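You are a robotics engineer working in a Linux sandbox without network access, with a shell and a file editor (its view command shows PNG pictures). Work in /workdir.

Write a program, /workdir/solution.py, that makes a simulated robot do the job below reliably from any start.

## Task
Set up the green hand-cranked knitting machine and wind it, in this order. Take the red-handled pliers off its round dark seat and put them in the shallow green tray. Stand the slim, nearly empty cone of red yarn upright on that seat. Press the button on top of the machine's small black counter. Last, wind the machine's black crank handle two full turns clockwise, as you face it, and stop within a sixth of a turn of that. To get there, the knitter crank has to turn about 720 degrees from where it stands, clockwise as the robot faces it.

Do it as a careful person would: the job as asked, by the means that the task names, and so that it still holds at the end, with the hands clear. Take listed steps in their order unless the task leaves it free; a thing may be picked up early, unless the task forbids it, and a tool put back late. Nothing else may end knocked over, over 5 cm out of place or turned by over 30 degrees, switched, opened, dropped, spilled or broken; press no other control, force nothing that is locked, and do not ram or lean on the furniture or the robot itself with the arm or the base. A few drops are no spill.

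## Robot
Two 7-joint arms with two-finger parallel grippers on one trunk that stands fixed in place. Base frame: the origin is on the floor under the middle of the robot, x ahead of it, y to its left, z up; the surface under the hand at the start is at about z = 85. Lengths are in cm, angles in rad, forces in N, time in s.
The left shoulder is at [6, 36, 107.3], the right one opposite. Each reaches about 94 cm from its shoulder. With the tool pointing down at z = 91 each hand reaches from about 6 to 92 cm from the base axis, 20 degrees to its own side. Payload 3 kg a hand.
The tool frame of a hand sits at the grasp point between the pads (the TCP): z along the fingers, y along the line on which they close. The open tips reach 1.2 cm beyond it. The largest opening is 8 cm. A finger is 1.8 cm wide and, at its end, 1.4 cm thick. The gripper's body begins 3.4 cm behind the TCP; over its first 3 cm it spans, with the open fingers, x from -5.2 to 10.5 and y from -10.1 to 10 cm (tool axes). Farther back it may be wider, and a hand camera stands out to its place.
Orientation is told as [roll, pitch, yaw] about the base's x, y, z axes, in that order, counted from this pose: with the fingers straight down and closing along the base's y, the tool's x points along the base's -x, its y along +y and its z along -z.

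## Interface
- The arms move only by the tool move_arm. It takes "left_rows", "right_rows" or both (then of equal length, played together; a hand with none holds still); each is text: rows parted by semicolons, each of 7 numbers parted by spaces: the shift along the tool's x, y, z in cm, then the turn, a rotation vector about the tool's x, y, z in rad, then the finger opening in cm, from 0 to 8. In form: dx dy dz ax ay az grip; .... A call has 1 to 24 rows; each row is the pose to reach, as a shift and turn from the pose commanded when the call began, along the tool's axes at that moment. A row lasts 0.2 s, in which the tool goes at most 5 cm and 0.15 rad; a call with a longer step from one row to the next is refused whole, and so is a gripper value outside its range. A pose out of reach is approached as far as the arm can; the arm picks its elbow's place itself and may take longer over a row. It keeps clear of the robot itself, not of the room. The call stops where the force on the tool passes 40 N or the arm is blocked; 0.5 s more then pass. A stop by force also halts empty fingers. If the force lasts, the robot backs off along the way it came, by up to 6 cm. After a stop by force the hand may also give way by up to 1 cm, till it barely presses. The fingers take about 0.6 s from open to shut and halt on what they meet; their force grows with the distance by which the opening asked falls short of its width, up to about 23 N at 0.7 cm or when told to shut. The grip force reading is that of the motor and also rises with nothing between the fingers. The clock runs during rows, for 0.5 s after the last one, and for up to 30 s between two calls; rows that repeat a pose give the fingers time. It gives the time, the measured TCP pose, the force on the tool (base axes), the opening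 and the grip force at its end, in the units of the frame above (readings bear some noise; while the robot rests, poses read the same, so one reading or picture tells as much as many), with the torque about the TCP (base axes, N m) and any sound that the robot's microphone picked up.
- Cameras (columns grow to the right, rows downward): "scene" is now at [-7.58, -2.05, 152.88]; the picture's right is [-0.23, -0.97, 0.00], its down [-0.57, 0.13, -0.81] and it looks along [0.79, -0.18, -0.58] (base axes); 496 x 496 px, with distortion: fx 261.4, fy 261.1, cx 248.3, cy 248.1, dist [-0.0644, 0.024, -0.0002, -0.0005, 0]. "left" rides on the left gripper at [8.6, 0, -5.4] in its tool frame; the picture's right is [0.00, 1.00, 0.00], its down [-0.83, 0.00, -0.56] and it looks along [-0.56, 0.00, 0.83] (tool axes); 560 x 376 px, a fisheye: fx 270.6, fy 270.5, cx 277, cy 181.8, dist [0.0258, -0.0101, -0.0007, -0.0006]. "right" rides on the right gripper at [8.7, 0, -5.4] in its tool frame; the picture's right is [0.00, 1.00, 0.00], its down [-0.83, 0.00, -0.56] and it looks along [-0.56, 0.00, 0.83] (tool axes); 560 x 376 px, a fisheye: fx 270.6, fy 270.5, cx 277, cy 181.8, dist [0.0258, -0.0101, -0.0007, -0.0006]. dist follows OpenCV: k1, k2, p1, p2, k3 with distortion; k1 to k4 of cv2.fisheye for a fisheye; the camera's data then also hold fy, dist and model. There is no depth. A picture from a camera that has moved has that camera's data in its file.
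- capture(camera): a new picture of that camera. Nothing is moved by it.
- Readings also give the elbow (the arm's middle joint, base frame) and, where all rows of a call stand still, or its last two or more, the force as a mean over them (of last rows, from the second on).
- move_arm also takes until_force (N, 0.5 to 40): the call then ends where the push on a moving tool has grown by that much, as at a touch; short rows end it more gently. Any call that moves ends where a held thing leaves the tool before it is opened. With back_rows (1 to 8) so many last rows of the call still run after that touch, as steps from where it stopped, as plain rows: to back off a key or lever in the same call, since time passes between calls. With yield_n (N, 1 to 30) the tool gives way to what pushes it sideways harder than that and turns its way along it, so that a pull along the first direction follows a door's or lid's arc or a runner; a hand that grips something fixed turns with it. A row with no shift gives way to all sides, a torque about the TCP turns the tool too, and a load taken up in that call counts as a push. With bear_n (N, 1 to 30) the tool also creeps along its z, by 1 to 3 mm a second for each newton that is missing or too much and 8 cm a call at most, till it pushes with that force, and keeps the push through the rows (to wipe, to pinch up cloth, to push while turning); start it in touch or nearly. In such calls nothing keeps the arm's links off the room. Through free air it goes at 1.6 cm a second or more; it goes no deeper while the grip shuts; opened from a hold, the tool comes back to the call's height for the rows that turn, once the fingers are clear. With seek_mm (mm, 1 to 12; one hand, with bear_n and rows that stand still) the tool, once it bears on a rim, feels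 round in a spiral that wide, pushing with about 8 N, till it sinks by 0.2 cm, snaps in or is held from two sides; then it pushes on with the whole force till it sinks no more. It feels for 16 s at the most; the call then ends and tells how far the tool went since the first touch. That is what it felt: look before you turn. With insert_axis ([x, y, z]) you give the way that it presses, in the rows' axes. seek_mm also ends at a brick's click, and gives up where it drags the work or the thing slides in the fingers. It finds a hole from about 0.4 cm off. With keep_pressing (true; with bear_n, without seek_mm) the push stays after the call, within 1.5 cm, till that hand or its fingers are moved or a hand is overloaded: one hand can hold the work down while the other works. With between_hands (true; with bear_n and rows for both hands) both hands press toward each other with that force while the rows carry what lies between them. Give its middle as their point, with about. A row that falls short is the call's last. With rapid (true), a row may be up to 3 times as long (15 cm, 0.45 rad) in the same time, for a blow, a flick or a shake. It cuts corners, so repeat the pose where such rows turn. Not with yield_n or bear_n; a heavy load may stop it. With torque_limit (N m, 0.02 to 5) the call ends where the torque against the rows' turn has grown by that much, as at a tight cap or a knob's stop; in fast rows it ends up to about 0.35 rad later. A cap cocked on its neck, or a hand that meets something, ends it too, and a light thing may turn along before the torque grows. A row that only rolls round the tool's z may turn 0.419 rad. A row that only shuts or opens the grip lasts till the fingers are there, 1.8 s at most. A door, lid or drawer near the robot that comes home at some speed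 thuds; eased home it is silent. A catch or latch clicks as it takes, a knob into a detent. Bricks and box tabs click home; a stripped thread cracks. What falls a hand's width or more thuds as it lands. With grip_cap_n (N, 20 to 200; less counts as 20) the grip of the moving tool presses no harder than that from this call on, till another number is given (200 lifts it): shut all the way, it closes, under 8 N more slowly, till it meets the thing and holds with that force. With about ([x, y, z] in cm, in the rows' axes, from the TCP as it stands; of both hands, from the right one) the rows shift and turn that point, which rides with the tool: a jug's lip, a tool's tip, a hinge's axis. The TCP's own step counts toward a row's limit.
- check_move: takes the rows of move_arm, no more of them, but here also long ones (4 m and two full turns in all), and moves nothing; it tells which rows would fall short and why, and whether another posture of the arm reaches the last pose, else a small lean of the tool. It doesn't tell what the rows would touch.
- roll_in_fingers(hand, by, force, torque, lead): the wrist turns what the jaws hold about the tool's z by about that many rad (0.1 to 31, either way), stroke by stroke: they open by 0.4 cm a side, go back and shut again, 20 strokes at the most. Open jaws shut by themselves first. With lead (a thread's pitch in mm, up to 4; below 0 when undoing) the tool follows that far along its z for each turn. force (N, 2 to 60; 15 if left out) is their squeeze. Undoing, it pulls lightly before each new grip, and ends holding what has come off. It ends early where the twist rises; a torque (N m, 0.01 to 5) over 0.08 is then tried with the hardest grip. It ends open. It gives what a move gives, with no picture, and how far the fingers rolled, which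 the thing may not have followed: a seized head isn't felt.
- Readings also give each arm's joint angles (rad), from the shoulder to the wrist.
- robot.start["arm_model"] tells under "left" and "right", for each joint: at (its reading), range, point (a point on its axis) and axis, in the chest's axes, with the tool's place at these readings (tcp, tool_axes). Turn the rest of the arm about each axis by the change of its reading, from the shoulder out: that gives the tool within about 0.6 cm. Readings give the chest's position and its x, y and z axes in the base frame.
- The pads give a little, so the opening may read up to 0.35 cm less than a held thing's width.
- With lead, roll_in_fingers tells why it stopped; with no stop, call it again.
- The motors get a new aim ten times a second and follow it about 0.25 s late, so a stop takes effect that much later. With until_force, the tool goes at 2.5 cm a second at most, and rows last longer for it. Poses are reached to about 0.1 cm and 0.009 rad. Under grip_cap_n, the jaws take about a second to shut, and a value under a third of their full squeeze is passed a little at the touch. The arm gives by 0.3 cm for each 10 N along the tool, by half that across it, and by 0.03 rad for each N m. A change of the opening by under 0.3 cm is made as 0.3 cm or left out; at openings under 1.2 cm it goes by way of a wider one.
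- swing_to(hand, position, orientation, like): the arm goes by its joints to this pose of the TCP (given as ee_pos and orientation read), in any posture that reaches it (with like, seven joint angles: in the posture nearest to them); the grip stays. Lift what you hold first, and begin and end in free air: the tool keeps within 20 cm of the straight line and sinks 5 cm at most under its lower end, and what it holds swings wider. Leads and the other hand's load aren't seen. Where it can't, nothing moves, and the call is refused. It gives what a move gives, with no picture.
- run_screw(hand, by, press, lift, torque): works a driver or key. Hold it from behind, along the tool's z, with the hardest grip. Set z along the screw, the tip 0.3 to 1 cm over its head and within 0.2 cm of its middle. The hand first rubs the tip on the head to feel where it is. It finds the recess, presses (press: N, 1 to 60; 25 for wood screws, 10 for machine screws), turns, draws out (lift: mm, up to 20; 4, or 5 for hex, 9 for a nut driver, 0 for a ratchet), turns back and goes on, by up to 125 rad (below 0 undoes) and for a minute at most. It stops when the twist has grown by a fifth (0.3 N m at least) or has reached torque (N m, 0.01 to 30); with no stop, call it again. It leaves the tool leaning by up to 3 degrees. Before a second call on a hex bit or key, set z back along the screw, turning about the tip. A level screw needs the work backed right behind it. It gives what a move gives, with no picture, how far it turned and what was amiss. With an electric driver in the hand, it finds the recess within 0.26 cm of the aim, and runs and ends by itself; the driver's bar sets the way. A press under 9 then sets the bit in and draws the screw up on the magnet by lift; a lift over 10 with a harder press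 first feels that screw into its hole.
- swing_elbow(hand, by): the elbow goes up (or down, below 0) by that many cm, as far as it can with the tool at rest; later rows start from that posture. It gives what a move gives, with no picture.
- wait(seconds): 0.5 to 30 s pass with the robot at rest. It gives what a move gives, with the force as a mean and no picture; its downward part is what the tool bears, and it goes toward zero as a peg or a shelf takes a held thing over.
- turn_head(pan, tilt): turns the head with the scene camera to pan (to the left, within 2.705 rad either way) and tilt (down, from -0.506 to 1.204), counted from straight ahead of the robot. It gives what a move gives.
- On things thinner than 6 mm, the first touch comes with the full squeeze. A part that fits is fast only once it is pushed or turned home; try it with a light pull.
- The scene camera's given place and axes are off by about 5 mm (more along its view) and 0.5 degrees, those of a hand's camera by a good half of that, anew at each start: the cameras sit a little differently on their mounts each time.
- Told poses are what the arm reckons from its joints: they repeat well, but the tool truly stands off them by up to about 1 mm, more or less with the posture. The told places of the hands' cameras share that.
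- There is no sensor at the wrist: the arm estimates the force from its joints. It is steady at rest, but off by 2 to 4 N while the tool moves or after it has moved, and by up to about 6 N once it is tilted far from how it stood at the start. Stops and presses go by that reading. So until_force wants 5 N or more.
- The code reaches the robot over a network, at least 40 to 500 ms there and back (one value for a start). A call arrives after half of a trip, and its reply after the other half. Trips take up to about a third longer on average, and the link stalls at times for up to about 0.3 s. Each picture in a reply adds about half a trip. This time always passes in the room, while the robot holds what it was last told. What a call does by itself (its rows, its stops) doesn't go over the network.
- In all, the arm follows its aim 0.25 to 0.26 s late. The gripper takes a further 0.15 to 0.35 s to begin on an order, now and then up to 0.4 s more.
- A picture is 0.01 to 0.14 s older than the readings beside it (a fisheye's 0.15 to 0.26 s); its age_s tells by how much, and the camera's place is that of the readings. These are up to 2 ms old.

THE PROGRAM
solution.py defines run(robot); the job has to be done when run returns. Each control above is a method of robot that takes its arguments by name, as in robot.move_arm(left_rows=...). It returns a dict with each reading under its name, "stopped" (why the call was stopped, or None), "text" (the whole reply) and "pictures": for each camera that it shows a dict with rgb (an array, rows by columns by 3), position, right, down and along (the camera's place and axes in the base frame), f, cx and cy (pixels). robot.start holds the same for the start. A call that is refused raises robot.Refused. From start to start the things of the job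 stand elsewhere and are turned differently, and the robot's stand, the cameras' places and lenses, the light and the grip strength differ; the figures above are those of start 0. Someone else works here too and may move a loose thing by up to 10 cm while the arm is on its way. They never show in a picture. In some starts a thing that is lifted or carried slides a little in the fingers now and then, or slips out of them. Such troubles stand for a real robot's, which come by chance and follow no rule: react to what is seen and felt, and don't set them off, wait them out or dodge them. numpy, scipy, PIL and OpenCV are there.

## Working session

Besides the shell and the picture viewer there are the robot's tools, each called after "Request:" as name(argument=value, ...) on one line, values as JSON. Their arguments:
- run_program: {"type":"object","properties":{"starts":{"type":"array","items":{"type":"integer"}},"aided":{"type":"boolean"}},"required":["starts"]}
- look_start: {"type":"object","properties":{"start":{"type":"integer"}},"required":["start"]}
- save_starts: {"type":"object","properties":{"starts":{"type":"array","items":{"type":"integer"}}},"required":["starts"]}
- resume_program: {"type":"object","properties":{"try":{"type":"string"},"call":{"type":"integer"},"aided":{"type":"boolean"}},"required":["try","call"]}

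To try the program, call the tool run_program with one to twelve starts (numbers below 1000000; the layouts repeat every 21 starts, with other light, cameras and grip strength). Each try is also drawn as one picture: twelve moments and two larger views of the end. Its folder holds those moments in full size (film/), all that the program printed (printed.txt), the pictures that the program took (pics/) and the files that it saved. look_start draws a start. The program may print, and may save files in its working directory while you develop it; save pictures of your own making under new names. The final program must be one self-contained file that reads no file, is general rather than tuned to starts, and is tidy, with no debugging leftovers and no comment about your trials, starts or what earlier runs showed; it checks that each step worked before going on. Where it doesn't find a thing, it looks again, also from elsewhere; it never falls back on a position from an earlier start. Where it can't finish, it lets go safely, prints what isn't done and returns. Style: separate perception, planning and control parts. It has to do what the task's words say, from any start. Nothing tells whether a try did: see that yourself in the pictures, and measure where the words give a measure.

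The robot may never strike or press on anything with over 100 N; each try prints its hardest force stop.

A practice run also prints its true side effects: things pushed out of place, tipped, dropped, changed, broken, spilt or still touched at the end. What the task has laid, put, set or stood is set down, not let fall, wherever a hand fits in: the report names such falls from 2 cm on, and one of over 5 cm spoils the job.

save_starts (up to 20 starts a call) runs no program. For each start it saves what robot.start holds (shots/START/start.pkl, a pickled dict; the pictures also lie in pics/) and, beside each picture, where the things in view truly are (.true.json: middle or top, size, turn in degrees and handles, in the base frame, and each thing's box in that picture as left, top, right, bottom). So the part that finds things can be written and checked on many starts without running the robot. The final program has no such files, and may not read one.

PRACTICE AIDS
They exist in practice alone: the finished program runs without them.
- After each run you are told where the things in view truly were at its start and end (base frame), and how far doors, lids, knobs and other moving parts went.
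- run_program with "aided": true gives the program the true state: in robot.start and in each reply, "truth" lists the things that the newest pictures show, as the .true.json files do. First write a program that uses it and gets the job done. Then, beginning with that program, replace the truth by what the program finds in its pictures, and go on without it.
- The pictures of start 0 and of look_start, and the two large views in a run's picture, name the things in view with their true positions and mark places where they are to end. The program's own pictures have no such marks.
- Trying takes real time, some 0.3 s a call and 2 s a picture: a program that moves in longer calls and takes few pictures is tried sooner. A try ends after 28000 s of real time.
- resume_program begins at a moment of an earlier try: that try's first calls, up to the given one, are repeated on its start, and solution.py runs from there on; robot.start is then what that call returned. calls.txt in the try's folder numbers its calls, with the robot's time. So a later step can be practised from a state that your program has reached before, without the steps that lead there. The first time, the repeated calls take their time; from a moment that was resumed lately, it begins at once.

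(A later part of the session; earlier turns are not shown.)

Request:
run_program(starts=[3,24,45,129,18,39,16,37,20,41], aided=true)

```text
start 3: the program ran to its end; ended at 120 s after 69 calls; force stops 0; side effects: none; picture: runs/044_start3/film.png
truly, at the start (base frame, cm): pliers middle [96.8, 25.1, 87.9], turned 90.0 degrees; passed sample tray top [73.0, 48.8, 85.4], turned -179.0 degrees; nearly empty cone middle [63.8, 3.4, 93.7], turned 28.0 degrees; knitter supply seat top [96.0, 25.0, 87.1], turned -90.0 degrees; knitter zero button middle [84.0, 11.5, 91.6], slid to -0.0 (shut 0.0, open 0.4); knitter crank middle [77.8, -2.0, 99.0], turned to 0.0 degrees (shut 0.0, open 360.0); wax ring middle [54.0, 3.5, 85.8], turned 90.0 degrees; knitter cam ring middle [97.0, -2.1, 110.3], turned to 0.0 degrees (shut 0.0, open 360.0); passed sample tray middle [73.0, 48.8, 86.7], turned -179.0 degrees
truly, at the end (base frame, cm): pliers middle [72.8, 50.5, 86.2], turned 154.0 degrees; passed sample tray top [73.1, 48.8, 85.4], turned -179.0 degrees; nearly empty cone middle [63.8, 3.4, 93.7], turned 28.0 degrees; knitter supply seat top [96.0, 25.0, 87.1], turned -90.0 degrees; knitter zero button middle [84.0, 11.5, 91.6], slid to -0.0 (shut 0.0, open 0.4); knitter crank middle [77.8, -2.0, 99.0], turned to 0.0 degrees (shut 0.0, open 360.0); passed sample tray middle [73.1, 48.8, 86.7], turned -179.0 degrees; hand winder crank middle [71.7, 75.5, 90.2], turned to 0.0 degrees (shut 0.0, open 360.0)
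truly, parts that move: knitter zero button slides from 0 (shut) to 4 (open) mm: -0 at the start, -0 to -0 on the way, -0 at the end; knitter crank turns from 0 (shut) to 360 (open) degrees: 0 at the start, 0 to 0 on the way, 0 at the end; knitter cam ring turns from 0 (shut) to 360 (open) degrees: 0 at the start, 0 to 0 on the way, 0 at the end; guides drawer slides from 0 (shut) to 360 (open) mm: 0 at the start, 0 to 0 on the way, 0 at the end; hand winder crank turns from 0 (shut) to 360 (open) degrees: 0 at the start, 0 to 0 on the way, 0 at the end; hand winder platter turns from 0 (shut) to 360 (open) degrees: 0 at the start, 0 to 0 on the way, 0 at the end
@go l rake x-2.0 sk0 t35 r0 sp0.00 ([96.8, 25.1, 87.9], 90.0, 1) | @go l carry x-2.3 sk0 t4 r4 sp0.48 ([89.9, 29.1, 87.9], 89.0, 7) | @go l carry x0.2 sk3 t12 r0 sp0.01 ([71.3, 49.8, 87.5], 168.0, 11) | @end ([72.8, 50.5, 86.2], 154.0, 1) |

start 24: the program ran to its end; ended at 103 s after 49 calls; force stops 0; side effects: none; picture: runs/044_start24/film.png
truly, at the start (base frame, cm): pliers middle [96.8, 25.1, 87.9], turned 90.0 degrees; passed sample tray top [73.0, 48.8, 85.4], turned -179.0 degrees; nearly empty cone middle [63.8, 3.4, 93.7], turned 28.0 degrees; knitter supply seat top [96.0, 25.0, 87.1], turned -90.0 degrees; knitter zero button middle [84.0, 11.5, 91.6], slid to -0.0 (shut 0.0, open 0.4); knitter crank middle [77.8, -2.0, 99.0], turned to 0.0 degrees (shut 0.0, open 360.0); wax ring middle [54.0, 3.5, 85.8], turned 90.0 degrees
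truly, at the end (base frame, cm): pliers middle [73.5, 47.3, 86.2], turned -9.0 degrees; passed sample tray top [73.0, 48.7, 85.4], turned -179.0 degrees; nearly empty cone middle [63.8, 3.4, 93.7], turned 28.0 degrees; knitter supply seat top [96.0, 25.0, 87.1], turned -90.0 degrees; knitter zero button middle [84.0, 11.5, 91.6], slid to -0.0 (shut 0.0, open 0.4); knitter crank middle [77.8, -2.0, 99.0], turned to 0.0 degrees (shut 0.0, open 360.0); passed sample tray middle [73.0, 48.7, 86.7], turned -179.0 degrees; hand winder platter middle [83.0, 75.5, 98.7], turned to 0.0 degrees (shut 0.0, open 360.0); hand winder crank middle [71.7, 75.5, 90.2], turned to 0.0 degrees (shut 0.0, open 360.0)
truly, parts that move: knitter zero button slides from 0 (shut) to 4 (open) mm: -0 at the start, -0 to -0 on the way, -0 at the end; knitter crank turns from 0 (shut) to 360 (open) degrees: 0 at the start, 0 to 0 on the way, 0 at the end; knitter cam ring turns from 0 (shut) to 360 (open) degrees: 0 at the start, 0 to 0 on the way, 0 at the end; guides drawer slides from 0 (shut) to 360 (open) mm: 0 at the start, 0 to 0 on the way, 0 at the end; hand winder crank turns from 0 (shut) to 360 (open) degrees: 0 at the start, 0 to 0 on the way, 0 at the end; hand winder platter turns from 0 (shut) to 360 (open) degrees: 0 at the start, 0 to 0 on the way, 0 at the end
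@go l rake x-2.0 sk0 t35 r0 sp0.00 ([96.8, 25.1, 87.9], 90.0, 1) | @go l carry x-0.4 sk0 t4 r-4 sp0.48 ([89.9, 29.1, 87.9], 91.0, 7) | @end ([73.5, 47.3, 86.2], -9.0, 1) |

start 45: the program ran to its end; ended at 354 s after 176 calls; force stops 0; side effects: none; picture: runs/044_start45/film.png
truly, at the start (base frame, cm): pliers middle [96.8, 25.1, 87.9], turned 90.0 degrees; passed sample tray top [73.0, 48.8, 85.4], turned -179.0 degrees; nearly empty cone middle [63.8, 3.4, 93.7], turned 28.0 degrees; knitter supply seat top [96.0, 25.0, 87.1], turned -90.0 degrees; knitter zero button middle [84.0, 11.5, 91.6], slid to -0.0 (shut 0.0, open 0.4); knitter crank middle [77.8, -2.0, 99.0], turned to 0.0 degrees (shut 0.0, open 360.0); passed sample tray middle [73.0, 48.8, 86.7], turned -179.0 degrees; wax ring middle [54.0, 3.5, 85.8], turned 90.0 degrees
truly, at the end (base frame, cm): pliers middle [71.7, 50.4, 86.2], turned -153.0 degrees; passed sample tray top [73.6, 49.4, 85.4], turned 178.0 degrees; nearly empty cone middle [63.8, 3.4, 93.7], turned 28.0 degrees; knitter supply seat top [96.0, 25.0, 87.1], turned -90.0 degrees; knitter zero button middle [84.0, 11.5, 91.6], slid to -0.0 (shut 0.0, open 0.4); knitter crank middle [77.8, -2.0, 99.0], turned to 0.0 degrees (shut 0.0, open 360.0); passed sample tray middle [73.6, 49.4, 86.7], turned 178.0 degrees; hand winder platter middle [83.0, 75.5, 98.7], turned to 0.0 degrees (shut 0.0, open 360.0); hand winder crank middle [71.7, 75.5, 90.2], turned to 0.0 degrees (shut 0.0, open 360.0)
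truly, parts that move: knitter zero button slides from 0 (shut) to 4 (open) mm: -0 at the start, -0 to -0 on the way, -0 at the end; knitter crank turns from 0 (shut) to 360 (open) degrees: 0 at the start, 0 to 0 on the way, 0 at the end; guides drawer slides from 0 (shut) to 360 (open) mm: 0 at the start, 0 to 0 on the way, 0 at the end; knitter cam ring turns from 0 (shut) to 360 (open) degrees: 0 at the start, 0 to 0 on the way, 0 at the end; hand winder crank turns from 0 (shut) to 360 (open) degrees: 0 at the start, 0 to 0 on the way, 0 at the end; hand winder platter turns from 0 (shut) to 360 (open) degrees: 0 at the start, 0 to 0 on the way, 0 at the end
@go l rake x-2.0 sk0 t35 r0 sp0.01 ([96.8, 25.1, 87.9], 90.0, 1) | !grasp @go l shift x5.3 sk44 t47 r0 sp0.02 ([96.7, 25.1, 87.9], 90.0, 1) | @go l shift x5.1 sk0 t25 r0 sp0.01 ([97.3, 30.5, 87.9], 154.0, 1) | @go l shift x6.5 sk9 t3 r-3 sp0.03 ([91.4, 36.7, 86.4], 178.0, 28) | !grasp @go l carry x-0.7 sk28 t22 r0 sp0.00 ([91.6, 37.0, 86.3], 174.0, 29) | !grasp @go l carry x0.5 sk12 t31 r4 sp0.02 ([91.5, 37.4, 86.3], 179.0, 25) | @go l carry x-2.7 sk25 t29 r4 sp0.00 ([91.6, 38.1, 86.2], 175.0, 28) | @go l shift x6.5 sk0 t3 r-3 sp0.45 ([71.8, 49.1, 89.2], -121.0, 22) | #149 LOST | @go l carry x-1.0 sk92 t14 r0 sp0.00 ([72.1, 46.4, 89.8], -135.0, 87) | @end ([71.7, 50.4, 86.2], -153.0, 1) |

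start 129: the program ran to its end; ended at 211 s after 124 calls; force stops 0; side effects: none; picture: runs/044_start129/film.png
truly, at the start (base frame, cm): pliers middle [96.8, 25.1, 87.9], turned 90.0 degrees; passed sample tray top [73.0, 48.8, 85.4], turned -179.0 degrees; nearly empty cone middle [63.8, 3.4, 93.7], turned 28.0 degrees; knitter supply seat top [96.0, 25.0, 87.1], turned -90.0 degrees; knitter zero button middle [84.0, 11.5, 91.6], slid to -0.0 (shut 0.0, open 0.4); knitter crank middle [77.8, -2.0, 99.0], turned to 0.0 degrees (shut 0.0, open 360.0); wax ring middle [54.0, 3.5, 85.8], turned 90.0 degrees; passed sample tray middle [73.0, 48.8, 86.7], turned -179.0 degrees
truly, at the end (base frame, cm): pliers middle [73.0, 50.1, 86.2], turned 155.0 degrees; passed sample tray top [73.4, 49.0, 85.4], turned -177.0 degrees; nearly empty cone middle [63.8, 3.4, 93.7], turned 28.0 degrees; knitter supply seat top [96.0, 25.0, 87.1], turned -90.0 degrees; knitter zero button middle [84.0, 11.5, 91.6], slid to -0.0 (shut 0.0, open 0.4); knitter crank middle [77.8, -2.0, 99.0], turned to 0.0 degrees (shut 0.0, open 360.0); passed sample tray middle [73.4, 49.0, 86.7], turned -177.0 degrees; hand winder crank middle [71.7, 75.5, 90.2], turned to 0.0 degrees (shut 0.0, open 360.0); hand winder platter middle [83.0, 75.5, 98.7], turned to 0.0 degrees (shut 0.0, open 360.0)
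truly, parts that move: knitter zero button slides from 0 (shut) to 4 (open) mm: -0 at the start, -0 to -0 on the way, -0 at the end; knitter crank turns from 0 (shut) to 360 (open) degrees: 0 at the start, 0 to 0 on the way, 0 at the end; guides drawer slides from 0 (shut) to 360 (open) mm: 0 at the start, 0 to 0 on the way, 0 at the end; knitter cam ring turns from 0 (shut) to 360 (open) degrees: 0 at the start, 0 to 0 on the way, 0 at the end; hand winder crank turns from 0 (shut) to 360 (open) degrees: 0 at the start, 0 to 0 on the way, 0 at the end; hand winder platter turns from 0 (shut) to 360 (open) degrees: 0 at the start, 0 to 0 on the way, 0 at the end
@go l rake x-2.0 sk0 t40 r0 sp0.01 ([96.8, 25.1, 87.9], 90.0, 1) | @go l carry x-0.4 sk0 t4 r4 sp0.50 ([89.9, 29.6, 87.9], 97.0, 7) | #33 LOST | @go l carry x0.2 sk7 t11 r0 sp0.04 ([71.5, 50.1, 87.5], 174.0, 11) | #59 LOST | !carry @go l shift x6.5 sk6 t3 r-3 sp0.00 ([71.0, 49.8, 87.6], 174.0, 11) | #78 LOST | @go l carry x0.1 sk3 t17 r-0 sp0.02 ([69.4, 49.9, 87.7], 174.0, 12) | @go l carry x0.1 sk1 t14 r-4 sp0.03 ([69.3, 48.2, 87.7], 176.0, 12) | @end ([73.0, 50.1, 86.2], 155.0, 1) |

start 18: the program ran to its end; ended at 132 s after 73 calls; force stops 0; side effects: none; picture: runs/044_start18/film.png
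truly, at the start (base frame, cm): pliers middle [87.4, 0.6, 87.9], turned -97.0 degrees; passed sample tray top [48.0, 26.7, 85.4], turned -163.0 degrees; nearly empty cone middle [60.3, 0.1, 93.7], turned 169.0 degrees; knitter supply seat top [86.0, 0.0, 87.1], turned -90.0 degrees; knitter zero button middle [74.0, -13.5, 91.6], slid to -0.0 (shut 0.0, open 0.4); knitter crank middle [67.8, -27.0, 99.0], turned to 0.0 degrees (shut 0.0, open 360.0); passed sample tray middle [48.0, 26.7, 86.7], turned -163.0 degrees; wax ring middle [44.0, -20.5, 85.8], turned 90.0 degrees; knitter cam ring middle [87.0, -27.1, 110.3], turned to 0.0 degrees (shut 0.0, open 360.0)
truly, at the end (base frame, cm): pliers middle [48.4, 25.5, 86.2], turned -12.0 degrees; passed sample tray top [48.0, 26.7, 85.4], turned -163.0 degrees; nearly empty cone middle [60.3, 0.1, 93.7], turned 169.0 degrees; knitter supply seat top [86.0, 0.0, 87.1], turned -90.0 degrees; knitter zero button middle [74.0, -13.5, 91.6], slid to -0.0 (shut 0.0, open 0.4); knitter crank middle [67.8, -27.0, 99.0], turned to 0.0 degrees (shut 0.0, open 360.0); passed sample tray middle [48.0, 26.7, 86.7], turned -163.0 degrees; hand winder crank middle [61.7, 50.5, 90.2], turned to 0.0 degrees (shut 0.0, open 360.0); hand winder platter middle [73.0, 50.5, 98.7], turned to 0.0 degrees (shut 0.0, open 360.0)
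truly, parts that move: knitter zero button slides from 0 (shut) to 4 (open) mm: -0 at the start, -0 to -0 on the way, -0 at the end; knitter crank turns from 0 (shut) to 360 (open) degrees: 0 at the start, 0 to 0 on the way, 0 at the end; knitter cam ring turns from 0 (shut) to 360 (open) degrees: 0 at the start, 0 to 0 on the way, 0 at the end; hand winder platter turns from 0 (shut) to 360 (open) degrees: 0 at the start, 0 to 0 on the way, 0 at the end; hand winder crank turns from 0 (shut) to 360 (open) degrees: 0 at the start, 0 to 0 on the way, 0 at the end; guides drawer slides from 0 (shut) to 360 (open) mm: 0 at the start, 0 to 0 on the way, 0 at the end
@go l rake x-3.5 sk0 t30 r0 sp0.00 ([87.4, 0.6, 87.9], -97.0, 1) | @go l carry x-0.2 sk0 t36 r0 sp0.46 ([78.3, 2.1, 87.9], -70.0, 1) | #40 LOST | !carry @go l carry x-0.1 sk0 t30 r0 sp0.00 ([79.5, 1.8, 87.9], -82.0, 1) | !grasp @go r carry x0.1 sk0 t6 r0 sp0.45 ([79.7, -6.2, 87.8], 12.0, 5) | @end ([48.4, 25.5, 86.2], -12.0, 1) |

start 39: the program ran to its end; ended at 85 s after 47 calls; force stops 0; side effects: none; picture: runs/044_start39/film.png
truly, at the start (base frame, cm): pliers middle [87.4, 0.6, 87.9], turned -97.0 degrees; passed sample tray top [48.0, 26.7, 85.4], turned -163.0 degrees; nearly empty cone middle [60.3, 0.1, 93.7], turned 169.0 degrees; knitter supply seat top [86.0, 0.0, 87.1], turned -90.0 degrees; knitter zero button middle [74.0, -13.5, 91.6], slid to -0.0 (shut 0.0, open 0.4); knitter crank middle [67.8, -27.0, 99.0], turned to 0.0 degrees (shut 0.0, open 360.0); knitter cam ring middle [87.0, -27.1, 110.3], turned to 0.0 degrees (shut 0.0, open 360.0); wax ring middle [44.0, -20.5, 85.8], turned 90.0 degrees; passed sample tray middle [48.0, 26.7, 86.7], turned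 -163.0 degrees
truly, at the end (base frame, cm): pliers middle [49.1, 26.8, 86.2], turned 39.0 degrees; passed sample tray top [48.0, 26.7, 85.4], turned -163.0 degrees; nearly empty cone middle [60.3, 0.1, 93.7], turned 169.0 degrees; knitter supply seat top [86.0, 0.0, 87.1], turned -90.0 degrees; knitter zero button middle [74.0, -13.5, 91.6], slid to -0.0 (shut 0.0, open 0.4); knitter crank middle [67.8, -27.0, 99.0], turned to 0.0 degrees (shut 0.0, open 360.0); passed sample tray middle [48.0, 26.7, 86.7], turned -163.0 degrees; hand winder crank middle [61.7, 50.5, 90.2], turned to 0.0 degrees (shut 0.0, open 360.0); hand winder platter middle [73.0, 50.5, 98.7], turned to 0.0 degrees (shut 0.0, open 360.0)
truly, parts that move: knitter zero button slides from 0 (shut) to 4 (open) mm: -0 at the start, -0 to -0 on the way, -0 at the end; knitter crank turns from 0 (shut) to 360 (open) degrees: 0 at the start, 0 to 0 on the way, 0 at the end; knitter cam ring turns from 0 (shut) to 360 (open) degrees: 0 at the start, 0 to 0 on the way, 0 at the end; guides drawer slides from 0 (shut) to 360 (open) mm: 0 at the start, 0 to 0 on the way, 0 at the end; hand winder crank turns from 0 (shut) to 360 (open) degrees: 0 at the start, 0 to 0 on the way, 0 at the end; hand winder platter turns from 0 (shut) to 360 (open) degrees: 0 at the start, 0 to 0 on the way, 0 at the end
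@go l rake x-5.0 sk0 t25 r0 sp0.00 ([87.4, 0.6, 87.9], -97.0, 1) | @go l carry x-0.1 sk0 t30 r0 sp0.43 ([82.2, 2.2, 87.9], -42.0, 2) | @end ([49.1, 26.8, 86.2], 39.0, 1) |

start 16: the program ran to its end; ended at 191 s after 115 calls; force stops 0; side effects: none; picture: runs/044_start16/film.png
truly, at the start (base frame, cm): pliers middle [86.8, -4.9, 87.9], turned 90.0 degrees; passed sample tray top [53.7, 26.3, 85.4], turned 96.0 degrees; nearly empty cone middle [56.7, -13.9, 93.7], turned 72.0 degrees; knitter supply seat top [86.0, -5.0, 87.1], turned -90.0 degrees; knitter zero button middle [74.0, -18.5, 91.6], slid to -0.0 (shut 0.0, open 0.4); knitter crank middle [67.8, -32.0, 99.0], turned to 0.0 degrees (shut 0.0, open 360.0); knitter cam ring middle [87.0, -32.1, 110.3], turned to 0.0 degrees (shut 0.0, open 360.0); wax ring middle [44.0, -6.4, 85.8], turned 90.0 degrees; passed sample tray middle [53.7, 26.3, 86.7], turned 96.0 degrees
truly, at the end (base frame, cm): pliers middle [52.4, 26.5, 86.2], turned -107.0 degrees; passed sample tray top [53.8, 26.4, 85.4], turned 96.0 degrees; nearly empty cone middle [56.7, -13.9, 93.7], turned 72.0 degrees; knitter supply seat top [86.0, -5.0, 87.1], turned -90.0 degrees; knitter zero button middle [74.0, -18.5, 91.6], slid to -0.0 (shut 0.0, open 0.4); knitter crank middle [67.8, -32.0, 99.0], turned to 0.0 degrees (shut 0.0, open 360.0); passed sample tray middle [53.8, 26.4, 86.7], turned 96.0 degrees; hand winder crank middle [61.7, 45.5, 90.2], turned to 0.0 degrees (shut 0.0, open 360.0); wax ring middle [44.0, -6.4, 85.8], turned 90.0 degrees
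truly, parts that move: knitter zero button slides from 0 (shut) to 4 (open) mm: -0 at the start, -0 to -0 on the way, -0 at the end; knitter crank turns from 0 (shut) to 360 (open) degrees: 0 at the start, 0 to 0 on the way, 0 at the end; knitter cam ring turns from 0 (shut) to 360 (open) degrees: 0 at the start, 0 to 0 on the way, 0 at the end; hand winder crank turns from 0 (shut) to 360 (open) degrees: 0 at the start, 0 to 0 on the way, 0 at the end; guides drawer slides from 0 (shut) to 360 (open) mm: 0 at the start, 0 to 0 on the way, 0 at the end; hand winder platter turns from 0 (shut) to 360 (open) degrees: 0 at the start, 0 to 0 on the way, 0 at the end
@go l shift x5.2 sk27 t35 r0 sp0.01 ([86.8, -4.9, 87.9], 90.0, 1) | #22 LOST | @go l carry x0.5 sk0 t24 r0 sp0.00 ([84.3, -0.6, 87.9], 133.0, 1) | #38 LOST | !carry @go l carry x0.2 sk0 t0 r0 sp0.01 ([73.9, 11.0, 85.8], -172.0, 1) | !grasp @go l carry x-2.0 sk0 t0 r0 sp0.01 ([73.9, 11.0, 85.8], -172.0, 1) | !grasp @go l carry x-5.5 sk0 t0 r0 sp0.01 ([73.9, 11.0, 85.8], -172.0, 1) | @go l carry x0.1 sk19 t14 r-0 sp0.49 ([52.0, 26.8, 87.9], -111.0, 20) | @end ([52.4, 26.5, 86.2], -107.0, 1) |

start 37: the program ran to its end; ended at 89 s after 47 calls; force stops 0; side effects: none; picture: runs/044_start37/film.png
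truly, at the start (base frame, cm): pliers middle [86.8, -4.9, 87.9], turned 90.0 degrees; passed sample tray top [53.7, 26.3, 85.4], turned 96.0 degrees; nearly empty cone middle [56.7, -13.9, 93.7], turned 72.0 degrees; knitter supply seat top [86.0, -5.0, 87.1], turned -90.0 degrees; knitter zero button middle [74.0, -18.5, 91.6], slid to -0.0 (shut 0.0, open 0.4); knitter crank middle [67.8, -32.0, 99.0], turned to 0.0 degrees (shut 0.0, open 360.0); wax ring middle [44.0, -6.4, 85.8], turned 90.0 degrees; passed sample tray middle [53.7, 26.3, 86.7], turned 96.0 degrees; knitter cam ring middle [87.0, -32.1, 110.3], turned to 0.0 degrees (shut 0.0, open 360.0)
truly, at the end (base frame, cm): pliers middle [52.7, 25.8, 86.2], turned -84.0 degrees; passed sample tray top [53.7, 26.3, 85.4], turned 96.0 degrees; nearly empty cone middle [56.7, -13.9, 93.7], turned 72.0 degrees; knitter supply seat top [86.0, -5.0, 87.1], turned -90.0 degrees; knitter zero button middle [74.0, -18.5, 91.6], slid to -0.0 (shut 0.0, open 0.4); knitter crank middle [67.8, -32.0, 99.0], turned to 0.0 degrees (shut 0.0, open 360.0); passed sample tray middle [53.7, 26.3, 86.7], turned 96.0 degrees; hand winder crank middle [61.7, 45.5, 90.2], turned to 0.0 degrees (shut 0.0, open 360.0); hand winder platter middle [73.0, 45.5, 98.7], turned to 0.0 degrees (shut 0.0, open 360.0); wax ring middle [44.0, -6.4, 85.8], turned 90.0 degrees
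truly, parts that move: knitter zero button slides from 0 (shut) to 4 (open) mm: -0 at the start, -0 to -0 on the way, -0 at the end; knitter crank turns from 0 (shut) to 360 (open) degrees: 0 at the start, 0 to 0 on the way, 0 at the end; knitter cam ring turns from 0 (shut) to 360 (open) degrees: 0 at the start, 0 to 0 on the way, 0 at the end; hand winder crank turns from 0 (shut) to 360 (open) degrees: 0 at the start, 0 to 0 on the way, 0 at the end; guides drawer slides from 0 (shut) to 360 (open) mm: 0 at the start, 0 to 0 on the way, 0 at the end; hand winder platter turns from 0 (shut) to 360 (open) degrees: 0 at the start, 0 to 0 on the way, 0 at the end
@go l shift x5.2 sk27 t35 r0 sp0.00 ([86.8, -4.9, 87.9], 90.0, 1) | @go l carry x0.5 sk0 t30 r0 sp0.01 ([83.2, -3.6, 87.9], 138.0, 1) | @end ([52.7, 25.8, 86.2], -84.0, 1) |

start 20: the program ran to its end; ended at 100 s after 48 calls; force stops 0; side effects: none; picture: runs/044_start20/film.png
truly, at the start (base frame, cm): pliers middle [85.1, 1.8, 87.9], turned -99.0 degrees; passed sample tray top [59.7, 15.2, 85.4], turned -4.0 degrees; nearly empty cone middle [66.4, -13.9, 93.7], turned -36.0 degrees; knitter supply seat top [86.0, 0.0, 87.1], turned -90.0 degrees; knitter zero button middle [74.0, -13.5, 91.6], slid to -0.0 (shut 0.0, open 0.4); knitter crank middle [67.8, -27.0, 99.0], turned to 0.0 degrees (shut 0.0, open 360.0); knitter cam ring middle [87.0, -27.2, 110.3], turned to 0.0 degrees (shut 0.0, open 360.0); passed sample tray middle [59.7, 15.2, 86.7], turned -4.0 degrees; wax ring middle [44.0, -13.5, 85.8], turned 90.0 degrees
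truly, at the end (base frame, cm): pliers middle [59.2, 14.8, 86.2], turned -148.0 degrees; passed sample tray top [59.7, 15.2, 85.4], turned -4.0 degrees; nearly empty cone middle [66.4, -13.9, 93.7], turned -36.0 degrees; knitter supply seat top [86.0, 0.0, 87.1], turned -90.0 degrees; knitter zero button middle [74.0, -13.5, 91.6], slid to -0.0 (shut 0.0, open 0.4); knitter crank middle [67.8, -27.0, 99.0], turned to 0.0 degrees (shut 0.0, open 360.0); passed sample tray middle [59.7, 15.2, 86.7], turned -4.0 degrees; wax ring middle [44.0, -13.5, 85.8], turned 90.0 degrees; hand winder crank middle [61.7, 50.5, 90.2], turned to 0.0 degrees (shut 0.0, open 360.0); hand winder platter middle [73.0, 50.5, 98.7], turned to 0.0 degrees (shut 0.0, open 360.0); guides drawer middle [54.2, -15.0, 70.7], slid to 0.0 (shut 0.0, open 36.0)
truly, parts that move: knitter zero button slides from 0 (shut) to 4 (open) mm: -0 at the start, -0 to -0 on the way, -0 at the end; knitter crank turns from 0 (shut) to 360 (open) degrees: 0 at the start, 0 to 0 on the way, 0 at the end; knitter cam ring turns from 0 (shut) to 360 (open) degrees: 0 at the start, 0 to 0 on the way, 0 at the end; guides drawer slides from 0 (shut) to 360 (open) mm: 0 at the start, 0 to 0 on the way, 0 at the end; hand winder platter turns from 0 (shut) to 360 (open) degrees: 0 at the start, 0 to 0 on the way, 0 at the end; hand winder crank turns from 0 (shut) to 360 (open) degrees: 0 at the start, 0 to 0 on the way, 0 at the end
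@go l rake x-2.0 sk0 t25 r0 sp0.00 ([85.1, 1.8, 87.9], -99.0, 1) | @go l carry x0.2 sk0 t4 r4 sp0.47 ([75.3, 3.0, 87.4], -84.0, 7) | @end ([59.2, 14.8, 86.2], -148.0, 1) |

start 41: the program ran to its end; ended at 115 s after 61 calls; force stops 0; side effects: none; picture: runs/044_start41/film.png
truly, at the start (base frame, cm): pliers middle [85.1, 1.8, 87.9], turned -99.0 degrees; passed sample tray top [59.7, 15.2, 85.4], turned -4.0 degrees; nearly empty cone middle [66.4, -13.9, 93.7], turned -36.0 degrees; knitter supply seat top [86.0, 0.0, 87.1], turned -90.0 degrees; knitter zero button middle [74.0, -13.5, 91.6], slid to -0.0 (shut 0.0, open 0.4); knitter crank middle [67.8, -27.0, 99.0], turned to 0.0 degrees (shut 0.0, open 360.0); passed sample tray middle [59.7, 15.2, 86.7], turned -4.0 degrees; knitter cam ring middle [87.0, -27.2, 110.3], turned to 0.0 degrees (shut 0.0, open 360.0); wax ring middle [44.0, -13.5, 85.8], turned 90.0 degrees
truly, at the end (base frame, cm): pliers middle [58.5, 14.5, 86.2], turned -31.0 degrees; passed sample tray top [58.5, 15.5, 85.4], turned -7.0 degrees; nearly empty cone middle [66.4, -13.9, 93.7], turned -36.0 degrees; knitter supply seat top [86.0, 0.0, 87.1], turned -90.0 degrees; knitter zero button middle [74.0, -13.5, 91.6], slid to -0.0 (shut 0.0, open 0.4); knitter crank middle [67.8, -27.0, 99.0], turned to 0.0 degrees (shut 0.0, open 360.0); passed sample tray middle [58.5, 15.5, 86.7], turned -7.0 degrees; wax ring middle [44.0, -13.5, 85.8], turned 90.0 degrees; hand winder crank middle [61.7, 50.5, 90.2], turned to 0.0 degrees (shut 0.0, open 360.0); hand winder platter middle [73.0, 50.5, 98.7], turned to 0.0 degrees (shut 0.0, open 360.0); guides drawer middle [54.2, -15.0, 70.7], slid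 to 0.0 (shut 0.0, open 36.0)
truly, parts that move: knitter zero button slides from 0 (shut) to 4 (open) mm: -0 at the start, -0 to -0 on the way, -0 at the end; knitter crank turns from 0 (shut) to 360 (open) degrees: 0 at the start, 0 to 0 on the way, 0 at the end; knitter cam ring turns from 0 (shut) to 360 (open) degrees: 0 at the start, 0 to 0 on the way, 0 at the end; guides drawer slides from 0 (shut) to 360 (open) mm: 0 at the start, 0 to 0 on the way, 0 at the end; hand winder platter turns from 0 (shut) to 360 (open) degrees: 0 at the start, 0 to 0 on the way, 0 at the end; hand winder crank turns from 0 (shut) to 360 (open) degrees: 0 at the start, 0 to 0 on the way, 0 at the end
@go l rake x-2.0 sk0 t25 r0 sp0.00 ([85.1, 1.8, 87.9], -99.0, 1) | !grasp @go l shift x4.4 sk27 t35 r-3 sp0.02 ([85.0, 1.9, 87.9], -99.0, 1) | @go l carry x0.2 sk0 t4 r4 sp0.00 ([74.5, 0.1, 87.5], -53.0, 6) | @end ([58.5, 14.5, 86.2], -31.0, 1) |
```

```bash
cd /workdir && cat dev/dbg.py | head -90; for s in 45 41; do echo == $s; sed -n 10,34p runs/044_start$s/log.txt | cut -c1-260; done
```

```text
# ---- development only ----
import time as _time
np.set_printoptions(precision=2, suppress=True, linewidth=200)
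import builtins as _b
_log = open('log.txt', 'w'); _TRUE = {}
def print(*a):
    _b.print(*a, file=_log, flush=True)
    t = ' '.join(map(str, a))
    if t.startswith('Stopped') or t.startswith('@'): _b.print(t[:160], end=' | ')
    elif 'REFUSED' in t: _b.print('REFUSED', end=' | ')
    elif 'STOP' in t and 'as much as was asked' not in t: _b.print(t.split()[0], 'LOST' if 'left the tool' in t else t[t.index('STOP'):][:90], end=' | ')
    elif t.split()[0] in ('hoist', 'rise') or (t.split()[0] in ('grasp', 'carry') and 'False' in t): _b.print('!' + t.split()[0], end=' ')
class _Spy:
    def __init__(s, r): s.r, s.start, s.Refused, s.n, s.hand, s.last = r, r.start, r.Refused, 0, 'left', _TRUE
    def __getattr__(s, name):
        f = getattr(s.r, name)
        def call(**kw):
            try: t = f(**kw)
            except s.Refused as e:
                print('   REFUSED', name, str(e)[:200], kw.get('position'), kw.get('like')); raise
            s.n += 1
            h = kw.get('hand') or ('left' if 'left_rows' in kw else 'right' if 'right_rows' in kw else s.hand); s.hand = h
            if name == 'capture':
                print(f'   #{s.n} capture', kw['camera'])
                for x in t.get('truth', []):
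                    if x['name'] in ('pliers', 'nearly empty cone', 'passed sample tray') and 'centre' in x and s.last.get(x['name']) != (v := (x['centre'], x.get('yaw'), x.get('tilt'))):
                        s.last[x['name']] = v; print('      true', x['name'], *v)
            else:
                rows = kw.get(h + '_rows', '')
                print(f"   #{s.n} {name} {h[0]} n={rows.count(';') + 1} t={t['time']} p={t[h + '_ee_pos']} o={t[h + '_orientation']} F={t[h + '_wrist_force']} gap={t[h + '_finger_gap']}/{t[h + '_finger_force']}"
                      + (f" q={np.array(t[h + '_joint angles'])} d={np.abs(np.array(t[h + '_joint angles']) - kw['like']).max():.2f}" if name == 'swing_to' else '')
                      + (f" STOP {t['stopped']}" if t['stopped'] else '')
                      + ''.join(f' {k}={v}' for k, v in t.items() if 'sound' in k or 'heard' in k))
            return t
        return call
_run = run
def run(robot): _run(_Spy(robot))
def _wrap(cls, name, show=lambda s, r: r):
    f = getattr(cls, name)
    def g(*a, **k):
        t = _time.process_time(); r = f(*a, **k)
        print(f'{name}', *[x if isinstance(x, (str, int, float)) else getattr(x, 'name', '') for x in a[1:]], '->', show(a[0], r), f'({_time.process_time() - t:.1f}s)')
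        return r
    setattr(cls, name, g)
def _ps(p): return None if p is None else f'{p.p} rpy {np.degrees(Rotation.from_matrix(p.R).as_euler("xyz")).round()}'
def _cs(c): return f'mid {c(8.7 * Z)} tilt {np.degrees(np.arccos(min(c.R[2, 2], 1))):.0f} to {np.degrees(bearing(c.R[:, 2])):.0f}'
def _gs(x): return f'grip {x.hold.p} op {x.opening:.1f} w {x.width:.1f}' if isinstance(x, Grip) else (x.droop, x.swivel) if isinstance(x, Fork) else type(x).__name__
_spot = Lookout.spot
def _sp(s, name, *a):
    b = getattr(s.scene, name); r = _spot(s, name, *a); p = getattr(s.scene, name)
    print('spot', name, r, None if p is b else _cs(p) if name == 'cone' else _ps(p), f'spread {s.scene.spread:.2f}' if name == 'pliers' else ''); return r
Lookout.spot = _sp
_wrap(Lookout, 'refine_machine', lambda s, r: (r, _ps(s.scene.machine)))
_wrap(Lookout, 'crank', lambda s, r: (r, round(float(np.degrees(s.scene.crank)))))
_wrap(Lookout, 'search')
_wrap(Mover, 'best_plan', lambda s, r: r and (r[0], r[1], [_gs(x) for x in r[2:]]))
for _n in ('grasp', 'hoist', 'let_go', 'press_button', 'wind', 'check', 'land_pliers'): _wrap(Job, _n)
_wrap(Job, 'convey_cone', lambda s, r: r[0])
_wrap(Job, 'carry', lambda s, r: r[0])
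_wrap(Mover, 'rise')
_fb = find_button
def find_button(v, m):
    r = _fb(v, m); print('button', r, m(BUTTON)); return r
_fh = find_held_cone
def find_held_cone(v, g):
    r = _fh(v, g); print('held cone', r and _cs(r), 'assumed', _cs(g)); return r
_wrap(Lookout, 'tray_unmoved')
== 45
spot cone True mid [63.44  2.7  93.7 ] tilt 0 to 0 
spot tray True [73.02 47.89 85.  ] rpy [0. 0. 3.] 
   #8 swing_to l n=1 t=13.1 p=[51.32, 35.95, 119.07] o=[0.161, 0.04, 0.047] F=[0.8, -1.2, 0.4] gap=8.0/0.1 q=[-0.43 -0.34  0.42  2.09 -0.02  1.41  0.02] d=0.03
   #9 swing_to l n=1 t=14.6 p=[53.96, 8.14, 110.36] o=[0.001, 0.023, -0.527] F=[-0.1, -1.0, 0.8] gap=8.0/0.1 q=[-0.28  0.02  0.81  1.97 -0.01  1.19  0.01] d=0.10
   #10 capture left
spot cone True mid [64.34  3.3  93.7 ] tilt 0 to 0 
search cone -> None (0.3s)
   #11 swing_to l n=1 t=17.6 p=[67.77, 46.9, 104.8] o=[0.0, 0.269, 0.176] F=[-0.3, -0.5, -0.4] gap=8.0/0.2 q=[-0.39  0.45  0.27  1.48 -0.1   1.5   0.07] d=0.02
   #12 capture left
      true passed sample tray [73.0, 48.8, 86.7] -179.0 0
spot tray True [73.02 49.02 85.  ] rpy [0. 0. 2.] 
search tray -> None (0.3s)
   #13 swing_to l n=1 t=21.2 p=[82.36, 41.34, 102.82] o=[0.379, 0.166, -1.405] F=[0.0, -0.4, 0.4] gap=8.0/0.0 q=[-0.27  0.56  0.29  1.51 -0.5   0.78 -1.18] d=0.01
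   #14 swing_to l n=1 t=23.8 p=[87.04, 22.17, 104.42] o=[0.0, 0.921, 2.972] F=[0.5, 0.1, 1.4] gap=8.0/0.0 q=[-0.13  0.68  0.28  1.53 -0.9   0.05 -2.44] d=0.02
   #15 capture left
refine_machine  -> (True, '[95.34 25.09 85.  ] rpy [0. 0. 1.]') (0.0s)
spot pliers True [95.64 25.12 87.9 ] rpy [ 0.  0. 90.] spread 0.01
best_plan  0 -> None (2.0s)
best_plan  0 -> ('left', array([ 0.03,  0.89,  0.2 ,  1.13, -0.41,  0.55, -2.75]), ['grip [-1.99  0.48  1.01] op 0.0 w 0.0', 'list']) (4.5s)
@go l rake x-2.0 sk0 t35 r0 sp0.01 ([96.8, 25.1, 87.9], 90.0, 1)
   #16 swing_to l n=1 t=32.2 p=[91.71, 23.14, 99.88] o=[0.001, 0.612, 3.14] F=[0.4, 0.4, 0.1] gap=8.0/0.0 q=[ 0.02  0.89  0.21  1.13 -0.42  0.55 -2.75] d=0.01
   #17 move_arm l n=1 t=33.1 p=[91.73, 23.15, 99.77] o=[0.002, 0.615, -3.135] F=[0.9, 0.4, 0.9] gap=8.0/0.2
   #18 capture left
spot pliers True [95.74 25.07 87.9 ] rpy [ 0.  0. 90.] spread 0.01
   #19 move_arm l n=4 t=34.9 p=[94.03, 23.1, 92.55] o=[0.002, 0.606, -3.135] F=[0.2, -0.4, 0.0] gap=8.0/0.0
== 41
spot tray True [58.62 15.09 85.  ] rpy [  0.   0. 177.] 
   #7 swing_to r n=1 t=11.2 p=[55.2, -17.63, 110.36] o=[0.0, 0.025, 0.353] F=[-0.7, -0.5, -0.4] gap=8.01/0.1 q=[-0.24 -0.09  0.58  2.07  0.05  1.18 -0.04] d=0.06
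   #8 capture right
      true passed sample tray [59.7, 15.2, 86.7] -4.0 0
spot cone True mid [ 66.34 -14.06  93.7 ] tilt 0 to 0 
search cone -> None (0.3s)
   #9 swing_to r n=1 t=14.3 p=[33.8, -53.01, 127.05] o=[-0.004, -0.003, -0.548] F=[0.0, 1.0, -0.9] gap=8.01/0.0 q=[-0.54 -0.7  -0.01  2.2  -0.01  1.64  0.01] d=0.01
   #10 swing_to l n=1 t=16.8 p=[51.45, 39.79, 120.24] o=[0.019, 0.26, 0.095] F=[-0.4, -1.2, -1.8] gap=8.01/0.1 q=[-0.11 -0.15  0.03  1.87 -0.01  1.69  0.01] d=0.01
   #11 swing_to l n=1 t=18.6 p=[57.86, 15.34, 105.53] o=[0.002, 0.522, -0.375] F=[-1.8, 0.7, -1.8] gap=8.01/0.0 q=[ 0.33  0.39  0.07  1.54 -0.02  1.74  0.02] d=0.01
   #12 capture left
spot tray True [60.12 15.47 85.  ] rpy [  0.   0. 176.] 
search tray -> None (0.5s)
   #13 swing_to l n=1 t=21.8 p=[67.34, 9.57, 100.72] o=[-0.035, 0.03, -1.449] F=[-2.0, 0.0, -1.7] gap=8.01/0.1 q=[ 0.35  0.45  0.07  1.6  -0.04  1.14 -1.02] d=0.02
   #14 swing_to l n=1 t=24.0 p=[74.4, 4.03, 100.71] o=[0.381, 0.214, -2.485] F=[-2.5, 0.5, -0.3] gap=8.01/0.1 q=[ 0.39  0.51  0.06  1.67 -0.06  0.53 -2.05] d=0.03
   #15 swing_to l n=1 t=26.1 p=[77.04, -0.01, 104.32] o=[-0.007, 0.918, 2.667] F=[0.6, 1.8, -1.7] gap=8.01/0.1 q=[ 0.45  0.56  0.    1.74 -0.13 -0.08 -3.03] d=0.09
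   #16 capture left
refine_machine  -> (True, '[85.65 -0.38 85.  ] rpy [ 0.  0. -0.]') (0.1s)
spot pliers True [85.54  1.51 87.9 ] rpy [  0.   0. -99.] spread 0.00
best_plan  0 -> None (2.2s)
best_plan  0 -> ('left', array([ 0.43,  0.81, -0.04,  1.18, -0.12,  0.74, -2.81]), ['grip [-2.   -0.3   0.75] op 0.0 w 0.0', 'list']) (2.5s)
@go l rake x-2.0 sk0 t25 r0 sp0.00 ([85.1, 1.8, 87.9], -99.0, 1)
   #17 swing_to l n=1 t=33.0 p=[83.07, 3.94, 100.04] o=[0.003, 0.44, 2.991] F=[-2.3, -2.0, -2.7] gap=8.01/0.0 q=[ 0.46  0.81 -0.08  1.19 -0.08  0.73 -2.83] d=0.05
   #18 move_arm l n=1 t=33.8 p=[82.97, 3.94, 100.15] o=[-0.005, 0.431, 2.986] F=[-1.4, -0.6, -2.4] gap=8.01/0.0
   #19 capture left
spot pliers True [85.53  1.31 87.9 ] rpy [  0.   0. -99.] spread 0.00
```

```bash
cd /workdir && for s in 45 41; do echo == $s; sed -n 34,42p runs/044_start$s/log.txt | cut -c1-200; done; echo == 3; grep -A32 "@go l carry x-2.3" runs/044_start3/log.txt | cut -c1-190; echo == 18;  grep -A22 "@go l carry x-0.2" runs/044_start18/log.txt | cut -c1-190; grep -A14 "@go l carry x-0.1" runs/044_start18/log.txt | cut -c1-190
```

```text
== 45
   #19 move_arm l n=4 t=34.9 p=[94.03, 23.1, 92.55] o=[0.002, 0.606, -3.135] F=[0.2, -0.4, 0.0] gap=8.0/0.0
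   #20 capture left
spot pliers True [95.59 25.12 87.9 ] rpy [ 0.  0. 90.] spread 0.03
   #21 move_arm l n=2 t=36.9 p=[94.02, 23.09, 92.55] o=[0.0, 0.606, 3.14] F=[0.2, -0.3, -0.2] gap=0.0/17.5
   #22 move_arm l n=12 t=39.0 p=[94.53, 23.12, 89.97] o=[0.0, 0.607, 3.14] F=[1.8, -0.5, 1.0] gap=0.0/18.0 STOP stopped in row 7 (left hand): the force on the tool changed by as much as was asked; the
grasp left pliers  -> False (0.1s)
   #23 move_arm l n=6 t=41.0 p=[90.96, 23.1, 100.86] o=[0.0, 0.611, -3.135] F=[0.4, 0.3, 0.5] gap=0.0/17.8
   #24 move_arm l n=2 t=42.6 p=[90.97, 23.07, 100.81] o=[0.0, 0.609, -3.135] F=[0.4, 0.4, 0.0] gap=8.0/0.0
let_go left pliers  -> None (0.0s)
== 41
spot pliers True [85.53  1.31 87.9 ] rpy [  0.   0. -99.] spread 0.00
   #20 move_arm l n=4 t=35.4 p=[84.79, 3.41, 92.43] o=[0.002, 0.438, 2.991] F=[0.3, -0.3, -2.3] gap=8.01/0.1
   #21 capture left
spot pliers True [85.53  1.29 87.9 ] rpy [  0.   0. -99.] spread 0.00
   #22 move_arm l n=2 t=37.3 p=[84.77, 3.41, 92.42] o=[0.001, 0.438, 2.983] F=[1.0, -0.3, -1.5] gap=0.0/21.4
   #23 move_arm l n=12 t=39.3 p=[85.03, 3.46, 90.05] o=[0.001, 0.438, 2.984] F=[0.5, 0.1, -0.7] gap=0.0/21.0 STOP stopped in row 7 (left hand): the force on the tool changed by as much as was asked; t
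grasp left pliers  -> False (0.1s)
   #24 move_arm l n=6 t=41.1 p=[82.43, 3.76, 101.31] o=[0.001, 0.438, 2.983] F=[-0.6, 2.4, -1.9] gap=0.0/21.3
   #25 move_arm l n=2 t=42.7 p=[82.44, 3.8, 101.37] o=[0.002, 0.438, 2.991] F=[-1.4, 2.2, -1.4] gap=8.01/0.0
== 3
@go l carry x-2.3 sk0 t4 r4 sp0.48 ([89.9, 29.1, 87.9], 89.0, 7)
   #26 swing_to l n=1 t=48.8 p=[84.77, 29.32, 99.42] o=[0.197, 0.293, -2.414] F=[0.3, 1.6, -0.2] gap=7.99/0.1 q=[-0.03  0.68  0.16  1.39 -0.25  0.75 -2.2 ] d=0.01
   #27 swing_to l n=1 t=50.4 p=[83.38, 28.03, 100.08] o=[0.066, 0.001, -1.812] F=[0.7, 1.1, -0.7] gap=7.99/0.1 q=[ 0.01  0.81  0.16  1.06 -0.11  1.22 -1.66] d=0.01
   #28 move_arm l n=1 t=51.2 p=[83.35, 28.03, 100.16] o=[0.068, 0.002, -1.811] F=[0.5, 0.8, -0.5] gap=7.99/0.2
   #29 capture left
spot pliers True [88.17 29.01 87.3 ] rpy [ 0.  0. 76.] spread 0.49
   #30 move_arm l n=5 t=53.4 p=[83.85, 27.58, 92.14] o=[0.077, -0.003, -1.812] F=[0.4, 1.4, -0.4] gap=7.99/0.0
   #31 capture left
spot pliers True [88.29 29.02 87.3 ] rpy [ 0.  0. 77.] spread 0.52
   #32 move_arm l n=2 t=55.1 p=[83.84, 27.59, 92.13] o=[0.077, -0.005, -1.812] F=[0.4, 1.3, -0.6] gap=4.59/0.1
   #33 move_arm l n=13 t=58.4 p=[84.1, 27.72, 88.09] o=[0.066, 0.002, -1.802] F=[0.9, 0.7, -0.6] gap=4.59/0.1
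   #34 move_arm l n=11 t=61.4 p=[84.09, 27.7, 88.12] o=[0.066, 0.002, -1.802] F=[0.5, 0.6, -0.5] gap=1.39/10.0
   #35 move_arm l n=2 t=62.7 p=[84.09, 27.71, 88.12] o=[0.066, 0.002, -1.802] F=[0.6, 0.9, -0.4] gap=1.32/28.3
grasp left pliers  -> True (0.2s)
   #36 move_arm l n=7 t=64.8 p=[84.1, 27.68, 97.89] o=[0.065, 0.0, -1.802] F=[-0.3, 1.0, -1.6] gap=1.32/27.7
   #37 move_arm l n=17 t=68.8 p=[73.86, 46.38, 97.8] o=[0.072, -0.003, -0.3] F=[0.7, -0.1, -1.9] gap=1.32/27.7
   #38 capture left
      true pliers [71.3, 49.8, 97.2] 168.0 8
tray_unmoved  -> True (0.0s)
   #39 move_arm l n=10 t=73.7 p=[73.67, 46.39, 87.85] o=[0.073, 0.004, -0.285] F=[-0.2, 1.6, 1.3] gap=1.35/27.9
   #40 move_arm l n=12 t=75.0 p=[73.78, 46.36, 87.87] o=[0.073, 0.001, -0.283] F=[0.1, 0.8, 0.0] gap=1.32/28.4 STOP stopped in row 3 (left hand): the force on the tool changed by as much as 
land_pliers left   -> True (0.0s)
carry left pliers  -> True (0.1s)
   #41 move_arm l n=2 t=76.5 p=[73.78, 46.35, 87.86] o=[0.073, 0.001, -0.283] F=[0.0, 0.5, -0.3] gap=2.84/0.1
   #42 move_arm l n=6 t=78.4 p=[73.6, 46.0, 99.84] o=[0.073, 0.001, -0.283] F=[-0.3, 1.0, -1.1] gap=2.84/0.1
   #43 move_arm l n=2 t=80.2 p=[73.58, 46.03, 99.87] o=[0.073, 0.001, -0.283] F=[-0.4, 0.9, -0.8] gap=7.99/0.0
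let_go left pliers  -> None (0.0s)
   #44 capture left
      true pliers [71.3, 49.8, 87.5] 168.0 11
      true passed sample tray [73.1, 48.8, 86.7] -179.0 0
spot pliers False [70.93 49.4  86.2 ] rpy [  0.   0. 166.] spread 0.00
   #45 swing_to l n=1 t=82.5 p=[67.73, 47.84, 104.7] o=[-0.004, 0.269, 0.189] F=[0.9, 0.5, -0.9] gap=7.99/0.0 q=[-0.03  0.45 -0.21  1.48  0.08  1.5  -0.05] d=0.01
   #46 capture left
== 18
@go l carry x-0.2 sk0 t36 r0 sp0.46 ([78.3, 2.1, 87.9], -70.0, 1)
   #26 swing_to l n=1 t=51.3 p=[67.56, 8.94, 110.11] o=[0.011, 0.522, 3.016] F=[0.9, 0.5, 0.0] gap=8.0/0.0 q=[-0.81  0.72  1.5   1.89 -1.2   0.94 -2.14] d=0.03
   #27 swing_to l n=1 t=52.9 p=[60.21, 12.21, 124.11] o=[0.012, 0.52, 3.016] F=[1.3, 0.5, -2.0] gap=8.0/0.0 q=[-1.17  0.72  2.    1.94 -1.04  1.2  -2.24] d=0.02
   #28 swing_to l n=1 t=55.4 p=[65.35, 8.33, 107.35] o=[-0.026, -0.323, -1.644] F=[-1.1, -0.3, -1.6] gap=8.0/0.0 q=[-0.68  0.71  1.31  1.71 -0.43  1.12 -0.96] d=0.03
   #29 swing_to l n=1 t=58.0 p=[71.3, 6.98, 96.76] o=[-0.501, 0.218, 0.024] F=[-2.7, -0.2, -0.2] gap=8.0/0.0 q=[-0.19  0.74  0.65  1.47  0.14  1.06  0.34] d=0.02
   #30 swing_to l n=1 t=60.5 p=[79.85, 5.75, 99.45] o=[-0.002, 0.627, 1.691] F=[-1.1, 0.6, 0.7] gap=8.0/0.0 q=[0.28 0.77 0.01 1.23 0.69 0.99 1.64] d=0.01
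   #31 move_arm l n=1 t=61.4 p=[79.78, 5.78, 99.62] o=[0.0, 0.628, 1.693] F=[-1.4, 0.6, 0.4] gap=8.0/0.0
   #32 capture left
spot pliers True [80.01  2.35 87.9 ] rpy [  0.   0. -83.] spread 0.46
   #33 move_arm l n=4 t=63.1 p=[79.9, 3.31, 92.33] o=[0.002, 0.629, 1.684] F=[-2.3, -0.9, 0.0] gap=8.0/0.0
   #34 capture left
spot pliers True [80.04  2.45 87.9 ] rpy [  0.   0. -83.] spread 0.47
   #35 move_arm l n=2 t=64.3 p=[79.89, 3.3, 92.3] o=[0.002, 0.626, 1.686] F=[-1.5, -1.1, -0.7] gap=8.0/0.1
   #36 move_arm l n=11 t=67.2 p=[80.1, 2.18, 88.72] o=[-0.003, 0.632, 1.686] F=[-2.1, 0.9, 3.2] gap=8.0/0.0
   #37 move_arm l n=11 t=71.0 p=[80.09, 2.15, 88.74] o=[0.002, 0.633, 1.686] F=[-0.6, -0.7, 2.9] gap=5.06/18.1
   #38 move_arm l n=2 t=72.6 p=[80.08, 2.07, 88.76] o=[-0.002, 0.633, 1.681] F=[-0.7, -1.0, 3.1] gap=4.96/25.6
grasp left pliers  -> True (0.1s)
   #39 move_arm l n=2 t=73.7 p=[80.1, 2.13, 91.63] o=[0.002, 0.632, 1.686] F=[-0.7, 0.3, -0.7] gap=4.26/0.0
   #40 move_arm l n=22 t=74.2 p=[80.04, 2.36, 91.68] o=[0.002, 0.634, 1.686] F=[-0.6, 0.0, -0.5] gap=0.0/19.2 STOP stopped in row 1 (left hand): the held thing left the tool; the commanded p
carry left pliers  -> False (0.1s)
   #41 move_arm l n=6 t=76.0 p=[79.58, 5.95, 102.47] o=[0.002, 0.63, 1.686] F=[-1.4, 1.0, 0.2] gap=0.0/20.0
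   #42 move_arm l n=2 t=77.8 p=[79.58, 5.87, 102.5] o=[0.002, 0.632, 1.686] F=[-2.1, 1.2, 0.5] gap=8.0/0.0
let_go left pliers  -> None (0.0s)
@go l carry x-0.1 sk0 t30 r0 sp0.00 ([79.5, 1.8, 87.9], -82.0, 1)
   #44 swing_to l n=1 t=82.8 p=[79.84, 4.74, 99.88] o=[0.004, 0.524, 1.703] F=[-0.9, 0.3, -0.5] gap=8.0/0.0 q=[ 0.46  0.81 -0.23  1.14  0.74  1.08  1.7 ] d=0.02
   #45 move_arm l n=1 t=83.6 p=[79.93, 4.81, 99.88] o=[-0.005, 0.523, 1.705] F=[-1.3, 0.0, 0.1] gap=8.0/0.1
   #46 capture left
spot pliers True [80.19  1.73 87.9 ] rpy [  0.   0. -83.] spread 0.00
   #47 move_arm l n=4 t=85.3 p=[80.01, 2.86, 92.3] o=[-0.001, 0.524, 1.698] F=[-2.4, 0.2, 1.4] gap=8.0/0.1
   #48 capture left
      true pliers [79.7, -6.2, 87.8] 12.0 5
spot pliers True [79.55 -4.07 87.9 ] rpy [ 0.  0. -4.] spread 0.45
grasp left pliers  -> False (0.4s)
   #49 move_arm l n=6 t=87.7 p=[79.62, 5.91, 103.49] o=[-0.002, 0.522, 1.698] F=[-1.2, 0.9, -1.6] gap=8.0/0.0
let_go left pliers  -> None (0.0s)
   #50 capture left
spot pliers True [79.41 -4.59 87.9 ] rpy [ 0.  0. -2.] spread 0.45
best_plan  3 -> ('right', array([ 0.63,  0.94, -0.44,  0.89,  0.32,  1.28, -2.81]), ['grip [0.13 0.   0.65] op 8.0 w 4.9']) (3.2s)
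```

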